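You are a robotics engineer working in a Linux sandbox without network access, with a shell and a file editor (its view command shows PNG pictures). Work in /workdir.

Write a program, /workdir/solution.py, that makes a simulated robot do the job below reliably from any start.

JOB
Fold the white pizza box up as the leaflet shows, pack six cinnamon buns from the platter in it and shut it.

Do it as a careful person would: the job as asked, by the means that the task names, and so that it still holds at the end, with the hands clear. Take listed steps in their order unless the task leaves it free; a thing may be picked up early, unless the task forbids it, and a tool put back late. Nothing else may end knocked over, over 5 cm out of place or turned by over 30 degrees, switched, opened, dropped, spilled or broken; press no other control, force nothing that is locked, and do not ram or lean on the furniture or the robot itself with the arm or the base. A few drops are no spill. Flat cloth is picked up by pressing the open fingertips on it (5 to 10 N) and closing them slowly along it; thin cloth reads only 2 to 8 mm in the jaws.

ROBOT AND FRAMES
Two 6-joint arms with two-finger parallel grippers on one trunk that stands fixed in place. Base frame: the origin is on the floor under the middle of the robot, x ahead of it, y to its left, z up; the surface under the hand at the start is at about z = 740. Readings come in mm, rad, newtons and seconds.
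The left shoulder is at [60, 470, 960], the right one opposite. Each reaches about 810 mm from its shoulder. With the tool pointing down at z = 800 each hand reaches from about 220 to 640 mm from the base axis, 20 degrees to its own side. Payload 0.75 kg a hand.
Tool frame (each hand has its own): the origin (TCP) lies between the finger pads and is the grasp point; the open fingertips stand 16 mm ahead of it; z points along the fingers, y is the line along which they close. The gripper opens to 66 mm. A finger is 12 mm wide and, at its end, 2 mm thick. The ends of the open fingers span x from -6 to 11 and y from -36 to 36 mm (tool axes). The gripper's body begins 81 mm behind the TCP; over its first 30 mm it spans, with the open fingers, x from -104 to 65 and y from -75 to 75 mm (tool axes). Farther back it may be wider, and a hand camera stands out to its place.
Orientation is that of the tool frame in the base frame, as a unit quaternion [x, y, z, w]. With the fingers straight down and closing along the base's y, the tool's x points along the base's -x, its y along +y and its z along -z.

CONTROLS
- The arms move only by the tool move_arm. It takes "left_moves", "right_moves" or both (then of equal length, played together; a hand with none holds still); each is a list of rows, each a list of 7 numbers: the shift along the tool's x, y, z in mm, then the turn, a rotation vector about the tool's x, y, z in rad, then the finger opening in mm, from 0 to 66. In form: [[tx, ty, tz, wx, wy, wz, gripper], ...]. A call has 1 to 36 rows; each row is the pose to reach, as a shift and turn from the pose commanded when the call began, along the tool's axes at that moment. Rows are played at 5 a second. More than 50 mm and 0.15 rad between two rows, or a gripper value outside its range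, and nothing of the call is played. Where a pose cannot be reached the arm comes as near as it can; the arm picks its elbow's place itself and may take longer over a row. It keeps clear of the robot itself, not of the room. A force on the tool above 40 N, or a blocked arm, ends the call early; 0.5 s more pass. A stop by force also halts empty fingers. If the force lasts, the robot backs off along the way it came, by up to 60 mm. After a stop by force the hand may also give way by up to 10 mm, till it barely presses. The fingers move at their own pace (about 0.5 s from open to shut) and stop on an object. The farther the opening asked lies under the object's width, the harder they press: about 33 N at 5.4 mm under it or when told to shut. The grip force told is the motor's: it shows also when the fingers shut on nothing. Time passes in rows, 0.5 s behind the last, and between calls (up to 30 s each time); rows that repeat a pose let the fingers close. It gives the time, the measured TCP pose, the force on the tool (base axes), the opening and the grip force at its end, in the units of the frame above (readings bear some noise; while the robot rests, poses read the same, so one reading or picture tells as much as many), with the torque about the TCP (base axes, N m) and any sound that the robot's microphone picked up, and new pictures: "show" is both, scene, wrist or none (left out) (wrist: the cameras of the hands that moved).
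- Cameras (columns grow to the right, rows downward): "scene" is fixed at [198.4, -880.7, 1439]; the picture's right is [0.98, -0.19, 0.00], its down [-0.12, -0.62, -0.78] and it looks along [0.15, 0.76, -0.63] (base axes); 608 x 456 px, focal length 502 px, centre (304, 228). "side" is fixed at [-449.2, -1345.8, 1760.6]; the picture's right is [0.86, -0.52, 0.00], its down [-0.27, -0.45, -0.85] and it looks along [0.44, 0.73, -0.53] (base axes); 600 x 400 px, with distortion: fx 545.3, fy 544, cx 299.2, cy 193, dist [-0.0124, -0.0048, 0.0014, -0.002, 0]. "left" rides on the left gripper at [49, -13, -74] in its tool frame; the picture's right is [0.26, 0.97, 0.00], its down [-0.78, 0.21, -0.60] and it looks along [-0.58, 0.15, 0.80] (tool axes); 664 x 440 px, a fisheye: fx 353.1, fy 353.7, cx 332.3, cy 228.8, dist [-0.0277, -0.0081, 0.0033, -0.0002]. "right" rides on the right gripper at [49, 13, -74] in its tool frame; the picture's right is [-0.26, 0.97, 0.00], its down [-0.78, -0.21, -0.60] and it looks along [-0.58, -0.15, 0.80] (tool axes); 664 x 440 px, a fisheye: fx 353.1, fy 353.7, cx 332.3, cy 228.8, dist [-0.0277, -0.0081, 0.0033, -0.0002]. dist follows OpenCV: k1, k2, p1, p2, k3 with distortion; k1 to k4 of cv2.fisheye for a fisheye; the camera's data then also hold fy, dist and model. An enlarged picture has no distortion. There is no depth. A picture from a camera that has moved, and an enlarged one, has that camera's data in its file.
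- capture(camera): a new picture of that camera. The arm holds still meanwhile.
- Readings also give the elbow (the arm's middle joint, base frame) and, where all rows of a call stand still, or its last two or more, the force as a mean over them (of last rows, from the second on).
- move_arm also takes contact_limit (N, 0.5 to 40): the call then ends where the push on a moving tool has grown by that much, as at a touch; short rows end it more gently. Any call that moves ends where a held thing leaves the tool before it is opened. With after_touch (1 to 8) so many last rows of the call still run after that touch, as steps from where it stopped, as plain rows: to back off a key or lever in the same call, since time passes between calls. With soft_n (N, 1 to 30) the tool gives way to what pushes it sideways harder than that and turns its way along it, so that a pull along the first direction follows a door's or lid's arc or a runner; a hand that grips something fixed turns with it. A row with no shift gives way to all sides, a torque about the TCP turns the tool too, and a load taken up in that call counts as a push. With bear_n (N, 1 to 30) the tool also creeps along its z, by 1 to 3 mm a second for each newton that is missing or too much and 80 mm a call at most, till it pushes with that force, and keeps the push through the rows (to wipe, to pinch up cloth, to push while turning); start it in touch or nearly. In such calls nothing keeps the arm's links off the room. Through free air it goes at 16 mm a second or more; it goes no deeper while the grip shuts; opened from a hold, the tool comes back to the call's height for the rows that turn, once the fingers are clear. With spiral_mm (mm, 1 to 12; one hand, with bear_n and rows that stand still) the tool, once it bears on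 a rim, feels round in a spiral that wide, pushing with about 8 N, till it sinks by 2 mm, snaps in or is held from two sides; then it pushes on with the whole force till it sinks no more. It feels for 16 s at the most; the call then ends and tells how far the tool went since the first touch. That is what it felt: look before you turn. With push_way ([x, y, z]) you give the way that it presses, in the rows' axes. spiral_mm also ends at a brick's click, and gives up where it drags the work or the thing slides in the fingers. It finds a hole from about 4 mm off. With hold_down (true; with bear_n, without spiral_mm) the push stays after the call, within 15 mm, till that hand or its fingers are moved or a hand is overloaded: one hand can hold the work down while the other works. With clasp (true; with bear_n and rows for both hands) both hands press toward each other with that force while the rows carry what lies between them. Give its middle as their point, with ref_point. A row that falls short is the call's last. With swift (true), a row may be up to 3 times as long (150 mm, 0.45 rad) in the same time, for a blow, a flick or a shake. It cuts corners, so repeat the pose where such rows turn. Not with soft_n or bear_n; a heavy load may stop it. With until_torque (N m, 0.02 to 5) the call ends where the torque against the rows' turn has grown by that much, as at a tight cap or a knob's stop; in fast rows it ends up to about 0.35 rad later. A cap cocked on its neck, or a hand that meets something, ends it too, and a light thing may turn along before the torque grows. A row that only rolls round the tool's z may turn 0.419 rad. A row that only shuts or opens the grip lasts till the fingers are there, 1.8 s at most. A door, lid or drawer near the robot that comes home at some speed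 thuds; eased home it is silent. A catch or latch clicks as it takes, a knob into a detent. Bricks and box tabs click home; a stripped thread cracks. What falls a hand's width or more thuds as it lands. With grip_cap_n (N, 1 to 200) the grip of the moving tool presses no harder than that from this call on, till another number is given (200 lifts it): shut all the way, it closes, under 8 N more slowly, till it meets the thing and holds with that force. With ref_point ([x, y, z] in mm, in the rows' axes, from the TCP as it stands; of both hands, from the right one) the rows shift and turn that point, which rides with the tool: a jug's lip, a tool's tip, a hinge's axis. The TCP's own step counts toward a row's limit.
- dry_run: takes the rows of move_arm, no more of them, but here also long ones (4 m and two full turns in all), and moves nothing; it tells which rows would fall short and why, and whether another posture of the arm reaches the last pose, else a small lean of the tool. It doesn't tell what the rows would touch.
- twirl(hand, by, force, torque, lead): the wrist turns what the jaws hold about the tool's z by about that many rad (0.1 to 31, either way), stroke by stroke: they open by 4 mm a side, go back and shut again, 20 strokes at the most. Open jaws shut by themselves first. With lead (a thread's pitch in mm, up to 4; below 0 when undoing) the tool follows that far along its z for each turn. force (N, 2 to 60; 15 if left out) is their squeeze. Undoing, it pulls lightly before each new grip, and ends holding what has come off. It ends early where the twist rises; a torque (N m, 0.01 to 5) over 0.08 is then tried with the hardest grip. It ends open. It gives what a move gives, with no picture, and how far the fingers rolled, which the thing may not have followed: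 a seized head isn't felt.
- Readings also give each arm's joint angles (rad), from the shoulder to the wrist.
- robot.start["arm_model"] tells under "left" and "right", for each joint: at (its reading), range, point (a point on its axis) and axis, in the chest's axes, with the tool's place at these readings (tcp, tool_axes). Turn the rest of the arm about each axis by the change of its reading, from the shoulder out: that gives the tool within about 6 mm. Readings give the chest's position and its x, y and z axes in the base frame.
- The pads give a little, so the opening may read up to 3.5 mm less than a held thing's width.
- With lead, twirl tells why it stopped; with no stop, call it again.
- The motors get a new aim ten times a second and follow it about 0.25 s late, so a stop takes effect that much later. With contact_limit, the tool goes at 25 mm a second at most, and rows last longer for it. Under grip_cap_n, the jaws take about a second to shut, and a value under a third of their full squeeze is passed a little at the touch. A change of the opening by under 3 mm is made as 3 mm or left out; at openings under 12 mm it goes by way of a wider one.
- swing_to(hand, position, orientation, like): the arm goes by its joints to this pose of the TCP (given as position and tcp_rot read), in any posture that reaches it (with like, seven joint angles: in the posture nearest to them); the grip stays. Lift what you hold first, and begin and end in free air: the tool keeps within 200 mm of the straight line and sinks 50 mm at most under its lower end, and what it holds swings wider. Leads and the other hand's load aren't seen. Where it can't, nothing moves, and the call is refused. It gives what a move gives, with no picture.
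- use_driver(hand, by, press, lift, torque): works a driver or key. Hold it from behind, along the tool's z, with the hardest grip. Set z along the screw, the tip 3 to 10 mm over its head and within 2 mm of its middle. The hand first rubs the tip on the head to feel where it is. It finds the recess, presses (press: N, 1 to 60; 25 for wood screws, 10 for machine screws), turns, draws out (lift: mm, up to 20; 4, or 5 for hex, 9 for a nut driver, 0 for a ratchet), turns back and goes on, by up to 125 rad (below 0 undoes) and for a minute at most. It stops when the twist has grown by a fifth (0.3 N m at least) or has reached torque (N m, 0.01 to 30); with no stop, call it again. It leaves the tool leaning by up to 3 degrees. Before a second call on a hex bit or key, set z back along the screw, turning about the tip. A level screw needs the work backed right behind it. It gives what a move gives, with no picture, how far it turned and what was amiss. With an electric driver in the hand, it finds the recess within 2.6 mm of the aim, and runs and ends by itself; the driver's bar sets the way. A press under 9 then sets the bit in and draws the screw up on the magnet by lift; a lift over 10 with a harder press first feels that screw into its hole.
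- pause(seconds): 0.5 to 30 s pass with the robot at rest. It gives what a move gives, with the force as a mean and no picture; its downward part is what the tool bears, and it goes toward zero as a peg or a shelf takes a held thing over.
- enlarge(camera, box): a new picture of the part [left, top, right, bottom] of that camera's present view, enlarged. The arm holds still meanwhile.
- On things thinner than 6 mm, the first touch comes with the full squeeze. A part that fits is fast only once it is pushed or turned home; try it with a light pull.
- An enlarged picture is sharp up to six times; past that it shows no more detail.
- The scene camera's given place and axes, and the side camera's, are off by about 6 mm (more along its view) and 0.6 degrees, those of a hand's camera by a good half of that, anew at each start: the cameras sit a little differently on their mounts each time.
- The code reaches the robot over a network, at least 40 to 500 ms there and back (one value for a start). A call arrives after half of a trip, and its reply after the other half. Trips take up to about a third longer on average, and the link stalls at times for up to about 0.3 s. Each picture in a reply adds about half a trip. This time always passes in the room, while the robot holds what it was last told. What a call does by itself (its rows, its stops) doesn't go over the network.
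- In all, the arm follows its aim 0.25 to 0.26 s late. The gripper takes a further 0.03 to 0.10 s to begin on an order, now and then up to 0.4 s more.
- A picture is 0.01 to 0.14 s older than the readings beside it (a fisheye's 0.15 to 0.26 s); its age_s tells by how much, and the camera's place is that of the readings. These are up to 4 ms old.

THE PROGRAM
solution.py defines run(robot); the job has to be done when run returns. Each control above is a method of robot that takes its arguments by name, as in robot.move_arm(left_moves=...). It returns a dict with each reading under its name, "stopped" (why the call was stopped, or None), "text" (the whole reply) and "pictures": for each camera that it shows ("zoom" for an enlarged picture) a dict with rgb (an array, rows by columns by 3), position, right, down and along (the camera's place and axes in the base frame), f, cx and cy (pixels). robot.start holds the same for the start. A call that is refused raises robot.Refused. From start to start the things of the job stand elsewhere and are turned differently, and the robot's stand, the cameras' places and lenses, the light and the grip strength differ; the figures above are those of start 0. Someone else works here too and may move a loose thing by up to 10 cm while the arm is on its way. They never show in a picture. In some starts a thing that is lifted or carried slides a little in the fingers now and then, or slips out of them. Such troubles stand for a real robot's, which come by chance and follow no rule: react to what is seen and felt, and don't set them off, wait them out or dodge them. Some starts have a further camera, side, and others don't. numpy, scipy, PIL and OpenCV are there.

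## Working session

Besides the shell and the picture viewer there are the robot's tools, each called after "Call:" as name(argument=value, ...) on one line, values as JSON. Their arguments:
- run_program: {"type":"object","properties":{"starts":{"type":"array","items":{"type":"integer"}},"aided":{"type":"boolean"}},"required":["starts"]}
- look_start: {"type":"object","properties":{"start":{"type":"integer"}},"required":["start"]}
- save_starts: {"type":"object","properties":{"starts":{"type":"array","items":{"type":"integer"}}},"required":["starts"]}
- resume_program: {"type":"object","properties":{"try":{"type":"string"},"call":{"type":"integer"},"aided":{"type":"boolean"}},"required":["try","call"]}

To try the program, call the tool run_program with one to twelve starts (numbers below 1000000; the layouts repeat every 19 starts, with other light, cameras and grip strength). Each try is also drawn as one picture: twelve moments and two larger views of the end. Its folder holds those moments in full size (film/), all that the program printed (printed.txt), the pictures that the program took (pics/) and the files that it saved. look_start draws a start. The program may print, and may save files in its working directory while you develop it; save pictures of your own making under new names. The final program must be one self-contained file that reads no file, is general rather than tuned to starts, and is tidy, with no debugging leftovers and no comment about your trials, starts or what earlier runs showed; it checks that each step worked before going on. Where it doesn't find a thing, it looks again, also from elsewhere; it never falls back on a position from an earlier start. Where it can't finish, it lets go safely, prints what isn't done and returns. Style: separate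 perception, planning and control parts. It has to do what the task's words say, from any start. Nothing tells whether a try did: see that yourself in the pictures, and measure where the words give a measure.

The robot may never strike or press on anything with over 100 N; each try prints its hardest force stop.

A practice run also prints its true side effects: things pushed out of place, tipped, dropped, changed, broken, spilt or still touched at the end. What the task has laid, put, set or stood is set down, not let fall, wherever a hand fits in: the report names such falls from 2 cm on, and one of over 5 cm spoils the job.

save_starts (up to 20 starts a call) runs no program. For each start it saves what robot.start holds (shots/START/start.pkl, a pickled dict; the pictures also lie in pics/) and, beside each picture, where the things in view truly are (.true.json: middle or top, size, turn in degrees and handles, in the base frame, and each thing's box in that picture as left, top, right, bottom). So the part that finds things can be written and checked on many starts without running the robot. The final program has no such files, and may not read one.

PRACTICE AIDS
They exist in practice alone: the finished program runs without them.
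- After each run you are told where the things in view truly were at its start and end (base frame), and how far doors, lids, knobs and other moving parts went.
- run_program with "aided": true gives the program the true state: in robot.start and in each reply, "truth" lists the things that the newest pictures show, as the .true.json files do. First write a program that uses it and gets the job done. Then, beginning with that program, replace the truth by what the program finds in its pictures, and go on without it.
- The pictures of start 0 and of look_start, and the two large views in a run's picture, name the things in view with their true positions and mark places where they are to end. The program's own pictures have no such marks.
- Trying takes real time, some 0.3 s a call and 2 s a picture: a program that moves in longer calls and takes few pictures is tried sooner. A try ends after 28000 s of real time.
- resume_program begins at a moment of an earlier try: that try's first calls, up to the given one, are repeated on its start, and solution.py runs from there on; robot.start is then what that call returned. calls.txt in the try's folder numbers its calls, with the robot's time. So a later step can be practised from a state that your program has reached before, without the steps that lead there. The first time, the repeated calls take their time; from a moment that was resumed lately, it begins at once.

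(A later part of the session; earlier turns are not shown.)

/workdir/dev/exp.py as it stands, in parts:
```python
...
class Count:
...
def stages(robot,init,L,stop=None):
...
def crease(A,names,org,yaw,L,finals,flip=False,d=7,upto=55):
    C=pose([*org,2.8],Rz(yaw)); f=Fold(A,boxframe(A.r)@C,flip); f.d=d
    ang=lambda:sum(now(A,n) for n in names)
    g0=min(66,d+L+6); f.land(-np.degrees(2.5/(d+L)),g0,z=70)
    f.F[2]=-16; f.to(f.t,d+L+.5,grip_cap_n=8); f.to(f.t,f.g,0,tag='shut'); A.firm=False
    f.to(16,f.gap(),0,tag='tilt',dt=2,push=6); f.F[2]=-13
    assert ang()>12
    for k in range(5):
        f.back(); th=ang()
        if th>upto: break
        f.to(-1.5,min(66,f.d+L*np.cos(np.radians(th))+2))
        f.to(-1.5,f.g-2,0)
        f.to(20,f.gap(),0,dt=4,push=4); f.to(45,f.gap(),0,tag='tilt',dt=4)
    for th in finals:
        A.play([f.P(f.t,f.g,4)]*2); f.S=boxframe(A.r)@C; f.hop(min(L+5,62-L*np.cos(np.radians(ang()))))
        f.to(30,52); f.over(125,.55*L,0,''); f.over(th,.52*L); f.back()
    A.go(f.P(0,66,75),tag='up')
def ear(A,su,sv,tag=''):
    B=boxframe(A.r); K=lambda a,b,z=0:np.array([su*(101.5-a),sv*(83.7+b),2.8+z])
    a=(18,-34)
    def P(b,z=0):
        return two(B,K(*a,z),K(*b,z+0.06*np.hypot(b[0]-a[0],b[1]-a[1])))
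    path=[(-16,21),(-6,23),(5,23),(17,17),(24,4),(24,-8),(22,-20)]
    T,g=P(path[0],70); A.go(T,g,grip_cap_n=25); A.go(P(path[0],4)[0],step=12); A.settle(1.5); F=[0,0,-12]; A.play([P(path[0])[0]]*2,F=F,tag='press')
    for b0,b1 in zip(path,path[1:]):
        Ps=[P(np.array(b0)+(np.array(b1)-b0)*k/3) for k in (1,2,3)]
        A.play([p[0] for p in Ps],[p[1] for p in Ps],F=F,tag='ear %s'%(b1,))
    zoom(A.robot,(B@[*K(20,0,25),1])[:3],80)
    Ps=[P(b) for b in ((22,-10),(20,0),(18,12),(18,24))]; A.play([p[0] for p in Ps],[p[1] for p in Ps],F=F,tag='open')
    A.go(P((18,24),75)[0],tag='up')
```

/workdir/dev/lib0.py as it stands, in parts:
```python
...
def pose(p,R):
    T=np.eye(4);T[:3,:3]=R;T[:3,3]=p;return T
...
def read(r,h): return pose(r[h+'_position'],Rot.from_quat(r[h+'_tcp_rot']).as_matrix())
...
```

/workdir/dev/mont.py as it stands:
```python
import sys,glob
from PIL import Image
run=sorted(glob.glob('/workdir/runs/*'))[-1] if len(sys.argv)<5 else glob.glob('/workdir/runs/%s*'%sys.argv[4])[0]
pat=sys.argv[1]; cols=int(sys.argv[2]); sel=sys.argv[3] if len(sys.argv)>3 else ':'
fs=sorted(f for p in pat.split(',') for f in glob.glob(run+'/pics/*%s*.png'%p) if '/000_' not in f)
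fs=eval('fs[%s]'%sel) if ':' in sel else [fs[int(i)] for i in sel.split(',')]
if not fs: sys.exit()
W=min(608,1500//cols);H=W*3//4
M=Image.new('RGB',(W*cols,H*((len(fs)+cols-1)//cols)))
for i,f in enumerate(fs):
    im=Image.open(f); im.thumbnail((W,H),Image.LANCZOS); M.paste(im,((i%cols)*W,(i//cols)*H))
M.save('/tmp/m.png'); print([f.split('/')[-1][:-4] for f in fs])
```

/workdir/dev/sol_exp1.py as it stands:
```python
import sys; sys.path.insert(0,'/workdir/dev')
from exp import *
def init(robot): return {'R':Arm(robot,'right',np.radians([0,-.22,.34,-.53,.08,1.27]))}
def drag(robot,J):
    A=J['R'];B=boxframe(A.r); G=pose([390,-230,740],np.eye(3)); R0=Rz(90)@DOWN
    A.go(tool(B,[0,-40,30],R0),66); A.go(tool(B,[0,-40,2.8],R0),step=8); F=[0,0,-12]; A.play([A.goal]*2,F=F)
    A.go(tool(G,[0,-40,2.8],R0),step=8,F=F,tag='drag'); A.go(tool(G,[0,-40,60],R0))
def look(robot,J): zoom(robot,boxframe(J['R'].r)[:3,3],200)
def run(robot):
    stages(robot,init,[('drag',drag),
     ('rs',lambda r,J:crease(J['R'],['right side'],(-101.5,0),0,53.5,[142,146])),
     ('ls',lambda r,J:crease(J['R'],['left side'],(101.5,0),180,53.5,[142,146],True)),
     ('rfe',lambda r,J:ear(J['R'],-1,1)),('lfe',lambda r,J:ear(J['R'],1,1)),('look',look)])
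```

```bash
cd /workdir && cat > solution.py <<'E'
import sys; sys.path.insert(0,'/workdir/dev')
from exp import *
def probe(robot,J):
    A=J['R'];L=53.5;d=7;B=boxframe(A.r)
    C=pose([101.5,0,2.8],Rz(180)); f=Fold(A,B@C,True); f.d=d
    f.land(-2.4,66,z=70); f.F[2]=-16
    def z(): zoom(robot,(B@[155,0,3,1])[:3],18)
    z(); f.to(f.t,d+L+.5,grip_cap_n=8,tag='close'); z(); f.to(f.t,f.g,0,tag='shut'); z()
    for t in (-1.5,-.5,.5,2,4):
        f.to(t,f.gap(),0,tag='tilt'); z()
def run(robot):
    stages(robot,None,[('rs',None),('p',probe)])
E
```

```text
(no output)
```

Call:
resume_program(try="014_start12", call=56, aided=true)

```text
start 12: the program ran to its end; ended at 132 s after 24 calls; force stops 0; side effects: buns box is still touched; buns box left side is still touched; picture: runs/020_start12/film.png
truly, at the start (base frame, mm): white pizza box middle [437.0, -230.0, 741.0], turned -178.0 degrees; cinnamon bun middle [392.0, 38.0, 762.0], turned 165.0 degrees; white pizza box inside top [437.0, -231.0, 743.0], turned -178.0 degrees; cinnamon bun middle [561.0, 63.0, 762.0], turned 73.0 degrees; cinnamon bun middle [477.0, 50.0, 762.0], turned -61.0 degrees; cinnamon bun middle [548.0, 146.0, 762.0], turned 6.0 degrees; cinnamon bun middle [380.0, 121.0, 762.0], turned 98.0 degrees; cinnamon bun middle [464.0, 133.0, 762.0], turned -128.0 degrees; white pizza box right front ear middle [305.0, -122.0, 741.0], turned to -0.0 degrees (shut 90.0, open 0.0); white pizza box right side middle [309.0, -234.0, 741.0], turned to 0.0 degrees (shut 90.0, open 0.0); white pizza box front wall middle [433.0, -116.0, 741.0], turned to -0.0 degrees (shut 90.0, open 0.0); white pizza box wall top middle [432.0, -86.0, 741.0], turned to -0.0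 degrees (shut 90.0, open 0.0); white pizza box inner wall middle [431.0, -57.0, 741.0], turned to -0.0 degrees (shut 90.0, open 0.0); white pizza box right back ear middle [314.0, -347.0, 741.0], turned to 0.0 degrees (shut 90.0, open 0.0); white pizza box back wall middle [441.0, -343.0, 741.0], turned to -0.0 degrees (shut 90.0, open 0.0); platter middle [470.0, 92.0, 745.0], turned -82.0 degrees
truly, at the end (base frame, mm): white pizza box middle [425.0, -229.0, 741.0], turned -177.0 degrees; cinnamon bun middle [392.0, 38.0, 762.0], turned 165.0 degrees; white pizza box inside top [425.0, -231.0, 743.0], turned -177.0 degrees; cinnamon bun middle [561.0, 63.0, 762.0], turned 73.0 degrees; cinnamon bun middle [477.0, 50.0, 762.0], turned -61.0 degrees; cinnamon bun middle [548.0, 146.0, 762.0], turned 6.0 degrees; cinnamon bun middle [380.0, 121.0, 762.0], turned 98.0 degrees; cinnamon bun middle [464.0, 133.0, 762.0], turned -128.0 degrees; white pizza box left side middle [553.0, -222.0, 745.0], turned to 7.3 degrees (shut 90.0, open 0.0); white pizza box left front ear middle [546.0, -109.0, 745.0], turned to 0.1 degrees (shut 90.0, open 0.0); white pizza box left back ear middle [559.0, -334.0, 745.0], turned to 0.0 degrees (shut 90.0, open 0.0); white pizza box front wall middle [418.0, -116.0, 742.0], turned to 0.0 degrees (shut 90.0, open 0.0); white pizza box back wall middle [432.0, -342.0, 741.0], turned to 0.0 degrees (shut 90.0, open 0.0); white pizza box wall top middle [417.0, -86.0, 742.0], turned to -0.0 degrees (shut 90.0, open 0.0); white pizza box inner wall middle [415.0, -57.0, 742.0], turned to -0.0 degrees (shut 90.0, open 0.0); white pizza box left lid wing middle [556.0, -446.0, 742.0], turned to 0.0 degrees (shut 90.0, open 0.0)
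truly, parts that move: white pizza box right front ear turns from 90 (shut) to 0 (open) degrees: -0 at the start, -0.9 to -0 on the way, -0.9 at the end; white pizza box right side turns from 90 (shut) to 0 (open) degrees: 0 at the start, 0 to 77.3 on the way, 77.3 at the end; white pizza box front wall turns from 90 (shut) to 0 (open) degrees: -0 at the start, -0 to -0 on the way, 0 at the end; white pizza box wall top turns from 90 (shut) to 0 (open) degrees: -0 at the start, -0 to -0 on the way, -0 at the end; white pizza box inner wall turns from 90 (shut) to 0 (open) degrees: -0 at the start, -0 to -0 on the way, -0 at the end; white pizza box right back ear turns from 90 (shut) to 0 (open) degrees: 0 at the start, -0.9 to 0 on the way, -0.9 at the end; white pizza box back wall turns from 90 (shut) to 0 (open) degrees: -0 at the start, -0 to -0 on the way, 0 at the end; white pizza box left side turns from 90 (shut) to 0 (open) degrees: 0 at the start, 0 to 7.3 on the way, 7.3 at the end
```

```bash
cd /workdir && dev/L | grep -v zoom; python3 dev/mont.py zoom 4
```

```text
runs/020_start12
== p
press r t114 e1,1,1 F12,6,14 h0.7,3.3 g 65.6 0.1   [425 -229 741 3 t0]
   tilt -2.25
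close -2/61 r t116 e1,1,0 F4,1,15 h0.8,3.0 g 62.0 0.1   [425 -229 741 3 t0]
shut -2/61 r t122 e-0,0,0 F8,3,16 h0.7,3.3 g 58.0 7.8   [425 -229 741 3 t0]
tilt -2/58 r t124 e1,1,1 F12,6,15 h2.0,3.3 g 58.0 8.0   [425 -229 741 3 t0] | ls 1
tilt -0/58 r t126 e1,1,1 F13,6,16 h3.0,3.4 g 58.0 6.9   [425 -229 741 3 t0] | ls 2
tilt 0/58 r t127 e1,1,1 F12,6,15 h3.9,3.2 g 57.8 7.2   [425 -229 741 3 t0] | ls 3
tilt 2/58 r t129 e1,1,1 F12,5,17 h5.6,3.4 g 57.8 6.5   [425 -229 741 3 t0] | ls 5
tilt 4/58 r t130 e1,1,1 F11,4,17 h7.4,3.4 g 57.6 6.3   [425 -229 741 3 t0] | ls 7
CKPT p call 80
['086_zoom', '088_zoom', '091_zoom', '093_zoom', '095_zoom', '097_zoom', '100_zoom', '102_zoom']
```

View /tmp/m.png

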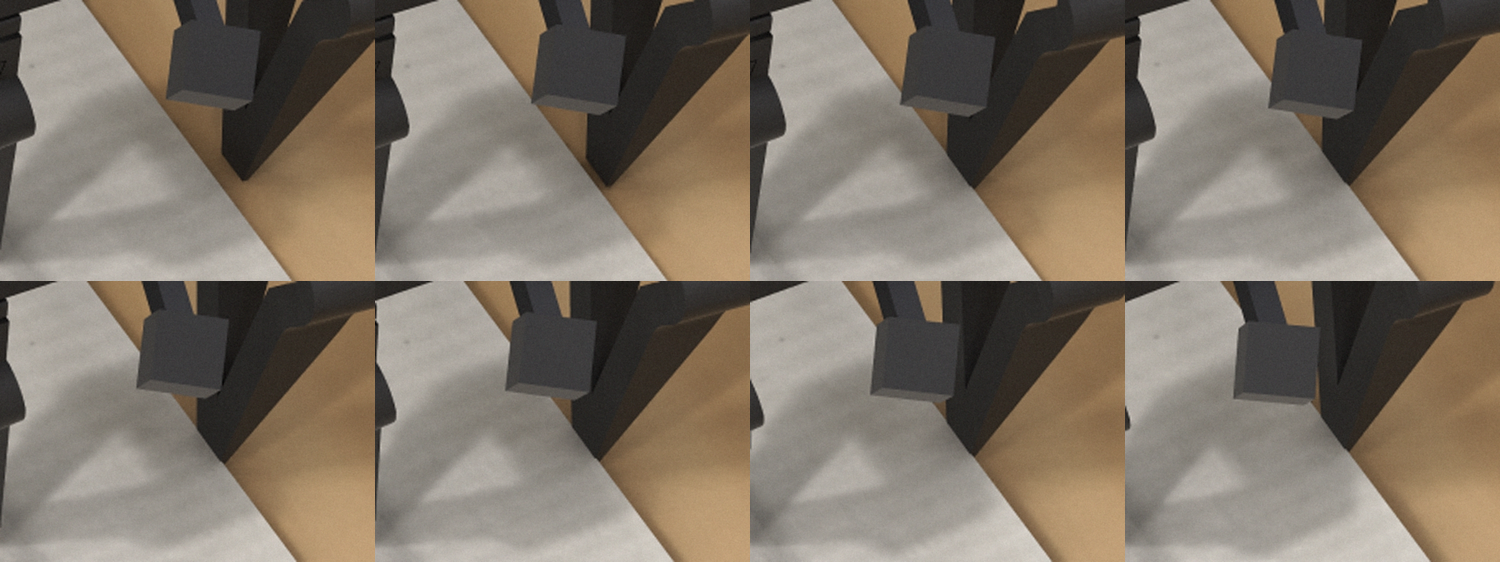

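```bash
cd /workdir && cat > solution.py <<'E'
import sys; sys.path.insert(0,'/workdir/dev')
from exp import *
import arm0
def run(robot):
    A=Arm(robot,'right',np.radians([0,-.22,.34,-.53,.08,1.27]))
    out=open('bench.txt','w')
    for name,org,yaw,L,flip in (('left side',(101.5,0),180,53.5,True),('right side',(-101.5,0),0,53.5,False),('inner wall',(0,140),-90,57.2,False)):
      for dt,push,h,cap,F in ((2,0,.3,8,16),(2,3,.3,8,16),(.6,0,.3,8,16),(.6,0,1.2,8,16),(.6,0,-.8,8,16),(.6,0,.3,5,16),(.6,0,.3,8,10),(2,0,.3,12,20)):
        C=pose([*org,2.8],Rz(yaw)); f=Fold(A,boxframe(A.r)@C,flip,F); f.d=d=min(7,62-L)
        f.land(-np.degrees((2.8-h)/(d+L)),66,z=15); a0=now(A,name)
        f.to(f.t,d+L+.5,grip_cap_n=cap); f.to(f.t,f.g,0); g=f.gap(); tp=A.tips(); s=A.r['right_grasp_force']
        f.to(1.5,f.gap(),0,dt=dt,push=push)
        a=now(A,name)+(now(A,'wall top') if name=='inner wall' else 0)
        print(name,(dt,push,h,cap,F),'a0 %.1f'%a0,'gap %.1f'%(g-d-L),s,'h %.1f %.1f'%tp,'-> %.1f'%a,'gap %.1f'%(f.gap()-d-L),A.r['right_grasp_force'],file=out,flush=True)
        f.to(-1.5,f.gap()); f.to(-1.5,66); A.go(f.P(f.t,66,15))
      A.go(f.P(f.t,66,40))
E
```

```text
(no output)
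```

Call:
run_program(starts=[12], aided=true)

```text
start 12: the program ran to its end; ended at 534 s after 307 calls; force stops 0; side effects: none; picture: runs/021_start12/film.png
truly, at the start (base frame, mm): white pizza box middle [437.0, -230.0, 741.0], turned -178.0 degrees; cinnamon bun middle [392.0, 38.0, 762.0], turned 165.0 degrees; white pizza box inside top [437.0, -231.0, 743.0], turned -178.0 degrees; cinnamon bun middle [561.0, 63.0, 762.0], turned 73.0 degrees; cinnamon bun middle [477.0, 50.0, 762.0], turned -61.0 degrees; cinnamon bun middle [548.0, 146.0, 762.0], turned 6.0 degrees; cinnamon bun middle [380.0, 121.0, 762.0], turned 98.0 degrees; cinnamon bun middle [464.0, 133.0, 762.0], turned -128.0 degrees; white pizza box right front ear middle [305.0, -122.0, 741.0], turned to -0.0 degrees (shut 90.0, open 0.0); white pizza box right side middle [309.0, -234.0, 741.0], turned to 0.0 degrees (shut 90.0, open 0.0); white pizza box front wall middle [433.0, -116.0, 741.0], turned to -0.0 degrees (shut 90.0, open 0.0); white pizza box wall top middle [432.0, -86.0, 741.0], turned to -0.0 degrees (shut 90.0, open 0.0); white pizza box inner wall middle [431.0, -57.0, 741.0], turned to -0.0 degrees (shut 90.0, open 0.0); white pizza box right back ear middle [314.0, -347.0, 741.0], turned to 0.0 degrees (shut 90.0, open 0.0); white pizza box back wall middle [441.0, -343.0, 741.0], turned to -0.0 degrees (shut 90.0, open 0.0); platter middle [470.0, 92.0, 745.0], turned -82.0 degrees
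truly, at the end (base frame, mm): white pizza box middle [416.0, -250.0, 742.0], turned -177.0 degrees; cinnamon bun middle [392.0, 38.0, 762.0], turned 165.0 degrees; white pizza box inside top [416.0, -251.0, 743.0], turned -177.0 degrees; cinnamon bun middle [561.0, 63.0, 762.0], turned 73.0 degrees; cinnamon bun middle [477.0, 50.0, 762.0], turned -61.0 degrees; cinnamon bun middle [548.0, 146.0, 762.0], turned 6.0 degrees; cinnamon bun middle [380.0, 121.0, 762.0], turned 98.0 degrees; cinnamon bun middle [464.0, 133.0, 762.0], turned -128.0 degrees; white pizza box inner wall middle [406.0, -78.0, 743.0], turned to 0.9 degrees (shut 90.0, open 0.0); white pizza box wall top middle [408.0, -107.0, 742.0], turned to 1.2 degrees (shut 90.0, open 0.0); white pizza box front wall middle [409.0, -137.0, 742.0], turned to -0.0 degrees (shut 90.0, open 0.0); white pizza box left front ear middle [537.0, -130.0, 742.0], turned to -0.0 degrees (shut 90.0, open 0.0); white pizza box right front ear middle [282.0, -145.0, 742.0], turned to -0.0 degrees (shut 90.0, open 0.0); platter middle [470.0, 92.0, 745.0], turned -82.0 degrees; white pizza box left side middle [544.0, -242.0, 742.0], turned to 1.0 degrees (shut 90.0, open 0.0); white pizza box right side middle [288.0, -257.0, 742.0], turned to 1.1 degrees (shut 90.0, open 0.0)
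truly, parts that move: white pizza box right front ear turns from 90 (shut) to 0 (open) degrees: -0 at the start, -0 to -0 on the way, -0 at the end; white pizza box right side turns from 90 (shut) to 0 (open) degrees: 0 at the start, 0 to 6.3 on the way, 1.1 at the end; white pizza box front wall turns from 90 (shut) to 0 (open) degrees: -0 at the start, -0.1 to 0.1 on the way, -0 at the end; white pizza box wall top turns from 90 (shut) to 0 (open) degrees: -0 at the start, -0 to 4.1 on the way, 1.2 at the end; white pizza box inner wall turns from 90 (shut) to 0 (open) degrees: -0 at the start, -0 to 3.6 on the way, 0.9 at the end; white pizza box right back ear turns from 90 (shut) to 0 (open) degrees: 0 at the start, 0 to 0 on the way, 0 at the end; white pizza box back wall turns from 90 (shut) to 0 (open) degrees: -0 at the start, -0 to -0 on the way, -0 at the end; white pizza box left side turns from 90 (shut) to 0 (open) degrees: 0 at the start, 0 to 6.4 on the way, 1 at the end
```

```bash
cd /workdir && cat $(ls -d runs/* | tail -1)/bench.txt
```

```text
left side (2, 0, 0.3, 8, 16) a0 0.0 gap -0.9 5.7 h 0.9 3.4 -> 4.1 gap -1.1 5.4
left side (2, 3, 0.3, 8, 16) a0 1.2 gap -1.3 8.7 h 0.8 3.3 -> 6.4 gap -1.7 8.5
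left side (0.6, 0, 0.3, 8, 16) a0 1.0 gap -2.1 8.9 h 0.7 3.1 -> 5.4 gap -2.3 9.1
left side (0.6, 0, 1.2, 8, 16) a0 1.2 gap -2.3 6.8 h 1.6 3.4 -> 4.5 gap -2.3 5.8
left side (0.6, 0, -0.8, 8, 16) a0 1.3 gap -7.7 6.5 h 0.7 3.3 -> 6.3 gap -8.1 6.2
left side (0.6, 0, 0.3, 5, 16) a0 1.0 gap -0.7 6.1 h 0.8 3.3 -> 5.4 gap -0.9 5.9
left side (0.6, 0, 0.3, 8, 10) a0 0.4 gap -3.7 6.0 h 1.0 3.4 -> 4.9 gap -3.7 6.1
left side (2, 0, 0.3, 12, 20) a0 1.3 gap -3.9 9.8 h 0.7 3.3 -> 5.9 gap -4.1 9.6
right side (2, 0, 0.3, 8, 16) a0 0.0 gap -0.9 8.9 h 3.1 0.4 -> 4.6 gap -1.1 8.0
right side (2, 3, 0.3, 8, 16) a0 1.2 gap 0.1 8.8 h 3.1 0.5 -> 6.2 gap -0.1 7.8
right side (0.6, 0, 0.3, 8, 16) a0 1.0 gap 0.5 9.2 h 3.2 0.5 -> 5.5 gap 0.3 9.0
right side (0.6, 0, 1.2, 8, 16) a0 1.2 gap 0.5 9.2 h 3.4 1.5 -> 4.6 gap 0.3 8.9
right side (0.6, 0, -0.8, 8, 16) a0 1.4 gap -6.3 8.2 h 3.1 0.2 -> 6.3 gap -6.5 7.6
right side (0.6, 0, 0.3, 5, 16) a0 0.9 gap 1.5 4.6 h 3.4 0.5 -> 5.4 gap 1.3 4.1
right side (0.6, 0, 0.3, 8, 10) a0 1.2 gap -0.3 8.3 h 3.3 1.2 -> 5.4 gap -1.3 5.0
right side (2, 0, 0.3, 12, 20) a0 1.1 gap -1.1 9.6 h 3.2 0.8 -> 5.6 gap -1.3 10.3
inner wall (2, 0, 0.3, 8, 16) a0 -0.0 gap -1.2 9.3 h 3.7 1.2 -> 4.6 gap -1.2 8.2
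inner wall (2, 3, 0.3, 8, 16) a0 0.6 gap -1.6 6.4 h 3.9 1.2 -> 6.5 gap -1.8 6.2
inner wall (0.6, 0, 0.3, 8, 16) a0 1.3 gap -1.4 5.7 h 3.8 1.5 -> 7.2 gap -1.6 4.9
inner wall (0.6, 0, 1.2, 8, 16) a0 1.3 gap -1.8 8.9 h 4.1 2.2 -> 5.7 gap -1.8 8.7
inner wall (0.6, 0, -0.8, 8, 16) a0 1.3 gap -5.6 5.7 h 4.1 1.5 -> 7.6 gap -5.8 5.4
inner wall (0.6, 0, 0.3, 5, 16) a0 1.2 gap -2.0 6.4 h 4.0 1.6 -> 6.4 gap -2.0 6.7
inner wall (0.6, 0, 0.3, 8, 10) a0 1.0 gap -1.2 8.7 h 3.7 1.2 -> 6.2 gap -1.2 8.4
inner wall (2, 0, 0.3, 12, 20) a0 1.4 gap -3.2 10.0 h 3.9 1.6 -> 7.6 gap -3.2 9.9
```

```bash
cd /workdir && cp dev/sol_exp1.py solution.py && python3 - <<'E'
s=open('dev/exp.py').read()
a=s.index("    g0=min(66,d+L+6)"); b=s.index("    for k in range(5):\n        f.back()")
s=s[:a]+'''    for k in range(3):
        f.S=boxframe(A.r)@C; f.F[2]=-16; f.land(-np.degrees(2.7/(d+L)),min(66,d+L+6),z=70 if k==0 else 10)
        f.to(f.t,d+L+.5,grip_cap_n=8); f.to(f.t,f.g,0,tag='shut')
        f.to(1,f.gap(),0,dt=.7); f.to(6,f.gap(),0,dt=1.2); f.to(16,f.gap(),0,tag='tilt',dt=2); f.F[2]=-12
        if ang()>12: break
        f.g=f.gap(); A.go(f.P(f.t,f.g,10))
    assert ang()>12
'''+s[b:]
s=s.replace("f.back(); th=ang()","f.back(''); th=ang()").replace("f.to(20,f.gap(),0,dt=4,push=4)","f.to(20,f.gap(),0,dt=4)")
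s=s.replace("A.play([p[0] for p in Ps],[p[1] for p in Ps],F=F,tag='ear %s'%(b1,))","A.play([p[0] for p in Ps],[p[1] for p in Ps],F=F,tag='ear %d,%d'%b1)")
open('dev/exp.py','w').write(s)
E
```

```text
(no output)
```

Call:
resume_program(try="014_start12", call=56, aided=true)

```text
start 12: the program ran to its end; ended at 211 s after 59 calls; force stops 1, the hardest at 57 N; side effects: buns box is still touched; picture: runs/022_start12/film.png
truly, at the start (base frame, mm): white pizza box middle [437.0, -230.0, 741.0], turned -178.0 degrees; cinnamon bun middle [392.0, 38.0, 762.0], turned 165.0 degrees; white pizza box inside top [437.0, -231.0, 743.0], turned -178.0 degrees; cinnamon bun middle [561.0, 63.0, 762.0], turned 73.0 degrees; cinnamon bun middle [477.0, 50.0, 762.0], turned -61.0 degrees; cinnamon bun middle [548.0, 146.0, 762.0], turned 6.0 degrees; cinnamon bun middle [380.0, 121.0, 762.0], turned 98.0 degrees; cinnamon bun middle [464.0, 133.0, 762.0], turned -128.0 degrees; white pizza box right front ear middle [305.0, -122.0, 741.0], turned to -0.0 degrees (shut 90.0, open 0.0); white pizza box right side middle [309.0, -234.0, 741.0], turned to 0.0 degrees (shut 90.0, open 0.0); white pizza box front wall middle [433.0, -116.0, 741.0], turned to -0.0 degrees (shut 90.0, open 0.0); white pizza box wall top middle [432.0, -86.0, 741.0], turned to -0.0 degrees (shut 90.0, open 0.0); white pizza box inner wall middle [431.0, -57.0, 741.0], turned to -0.0 degrees (shut 90.0, open 0.0); white pizza box right back ear middle [314.0, -347.0, 741.0], turned to 0.0 degrees (shut 90.0, open 0.0); white pizza box back wall middle [441.0, -343.0, 741.0], turned to -0.0 degrees (shut 90.0, open 0.0); platter middle [470.0, 92.0, 745.0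], turned -82.0 degrees
truly, at the end (base frame, mm): white pizza box middle [366.0, -234.0, 741.0], turned -176.0 degrees; cinnamon bun middle [392.0, 38.0, 762.0], turned 165.0 degrees; white pizza box inside top [366.0, -236.0, 743.0], turned -176.0 degrees; cinnamon bun middle [561.0, 63.0, 762.0], turned 73.0 degrees; cinnamon bun middle [477.0, 50.0, 762.0], turned -61.0 degrees; cinnamon bun middle [548.0, 146.0, 762.0], turned 6.0 degrees; cinnamon bun middle [380.0, 121.0, 762.0], turned 98.0 degrees; cinnamon bun middle [464.0, 133.0, 762.0], turned -128.0 degrees; white pizza box left side middle [487.0, -225.0, 759.0], turned to 42.4 degrees (shut 90.0, open 0.0); white pizza box left back ear middle [495.0, -338.0, 759.0], turned to 0.1 degrees (shut 90.0, open 0.0); white pizza box left front ear middle [479.0, -113.0, 759.0], turned to 0.0 degrees (shut 90.0, open 0.0); white pizza box back wall middle [374.0, -347.0, 741.0], turned to 0.0 degrees (shut 90.0, open 0.0); white pizza box front wall middle [358.0, -121.0, 742.0], turned to 0.1 degrees (shut 90.0, open 0.0); white pizza box wall top middle [356.0, -91.0, 742.0], turned to -0.0 degrees (shut 90.0, open 0.0); white pizza box inner wall middle [354.0, -62.0, 742.0], turned to -0.0 degrees (shut 90.0, open 0.0); white pizza box right side middle [258.0, -242.0, 767.0], turned to 76.2 degrees (shut 90.0, open 0.0)
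truly, parts that move: white pizza box right front ear turns from 90 (shut) to 0 (open) degrees: -0 at the start, -0.9 to -0 on the way, -0.9 at the end; white pizza box right side turns from 90 (shut) to 0 (open) degrees: 0 at the start, 0 to 77.3 on the way, 76.2 at the end; white pizza box front wall turns from 90 (shut) to 0 (open) degrees: -0 at the start, -0 to 0.1 on the way, 0.1 at the end; white pizza box wall top turns from 90 (shut) to 0 (open) degrees: -0 at the start, -0 to -0 on the way, -0 at the end; white pizza box inner wall turns from 90 (shut) to 0 (open) degrees: -0 at the start, -0 to -0 on the way, -0 at the end; white pizza box right back ear turns from 90 (shut) to 0 (open) degrees: 0 at the start, -0.9 to 0 on the way, -0.9 at the end; white pizza box back wall turns from 90 (shut) to 0 (open) degrees: -0 at the start, -0 to 0.1 on the way, 0 at the end; white pizza box left side turns from 90 (shut) to 0 (open) degrees: 0 at the start, 0 to 79.2 on the way, 42.4 at the end
```

```bash
cd /workdir && dev/L; python3 dev/mont.py zoom,right 3
```

```text
runs/022_start12
== ls
press r t114 e-0,-0,1 F2,-0,16 h0.7,3.4 g 65.6 0.4   [425 -229 741 3 t0]
   tilt -2.33
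shut -3/61 r t121 e-0,-0,0 F2,1,17 h0.7,3.2 g 58.8 9.2   [426 -229 741 3 t0]
tilt 16/58 r t127 e1,-0,1 F9,4,16 h19.7,3.7 g 57.8 6.1   [426 -229 741 3 t0] | ls 20
tilt 45/42 r t137 e-8,-3,-13 F2,1,4 h4.4,4.4 g 0.0 26.3   [431 -229 741 3 t0] | ls 5 | rs 77
tilt 45/38 r t149 e-6,-4,-11 F2,2,5 h4.8,4.8 g 0.0 0.1   [430 -229 741 3 t0] | ls 5 | rs 77
tilt 45/57 r t162 e-9,-3,-15 F2,2,3 h7.3,7.3 g 0.0 10.9   [426 -229 742 4 t0] | ls 8 | rs 77
tilt 45/51 r t173 e1,-2,2 F0,-0,16 h40.0,4.8 g 49.6 8.4   [420 -231 741 5 t0] | ls 56 | rs 77
tilt 45/44 r t184 e0,1,2 F0,0,16 h35.5,4.8 g 43.2 6.9   [421 -230 741 5 t0] | ls 73 | rs 77
 r t187 e1,2,8 F-2,-1,1 h41.8,18.6 g 32.4 4.3 stopped in row 2 (right hand): the held thing left the tool; the commanded pose is now the  [420 -230 741 4 t0] | ls 70 | rs
over 142 37/28 r t196 e13,-2,15 F1,-2,16 h37.6,14.8 g 36.4 19.8   [381 -234 741 3 t0] | ls 54 | rs 76
back -2/66 r t200 e1,-5,1 F-7,-5,13 h1.6,3.4 g 65.6 0.1   [378 -235 741 3 t0] | ls 37
 r t210 e13,3,27 F-1,-0,-0 h54.6,20.7 g 36.8 0.0 stopped in row 8 (right hand): the force on the tool passed its limit at 57 N (the reading  [366 -234 741 4 t0] | ls 42 |
           ~~~~~^^^^^^^^^^^^^^^^^^^^^^^^^^^^^^^^^^^^^^^^^^^^^^^^^^^^^^^^^^^^^^^^^^^
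  File "/workdir/dev/arm0.py", line 40, in upd
    if r['stopped'] and 'passed its limit' in r['stopped']: raise RuntimeError('stop')
                                                            ^^^^^^^^^^^^^^^^^^^^^^^^^^
RuntimeError: stop

   zoom [366 -234 741 4 t0] | ls 42 | rs 76
['146_zoom']
```

```bash
cd /workdir; ls dev runs | head -80
```

```text
dev:
L
__pycache__
arm0.py
cal0.pkl
cal0.py
cal1.py
cal2.py
ck
exp.py
kin0.py
lib0.py
mont.py
outline.py
rect.py
rect_raw.png
sag0.py
sag1.py
sag2.py
sag3.py
sag4.py
sol_exp1.py
tip0.py
tip1.py
top.py
vis0.py

runs:
002_start5
003_start12
004_start12
005_start12
006_start1
006_start13
006_start6
007_start12
008_start12
009_start12
010_start12
011_start12
012_start12
013_start12
014_start12
015_start12
016_start12
017_start12
018_start12
019_start12
020_start12
021_start12
022_start12
```

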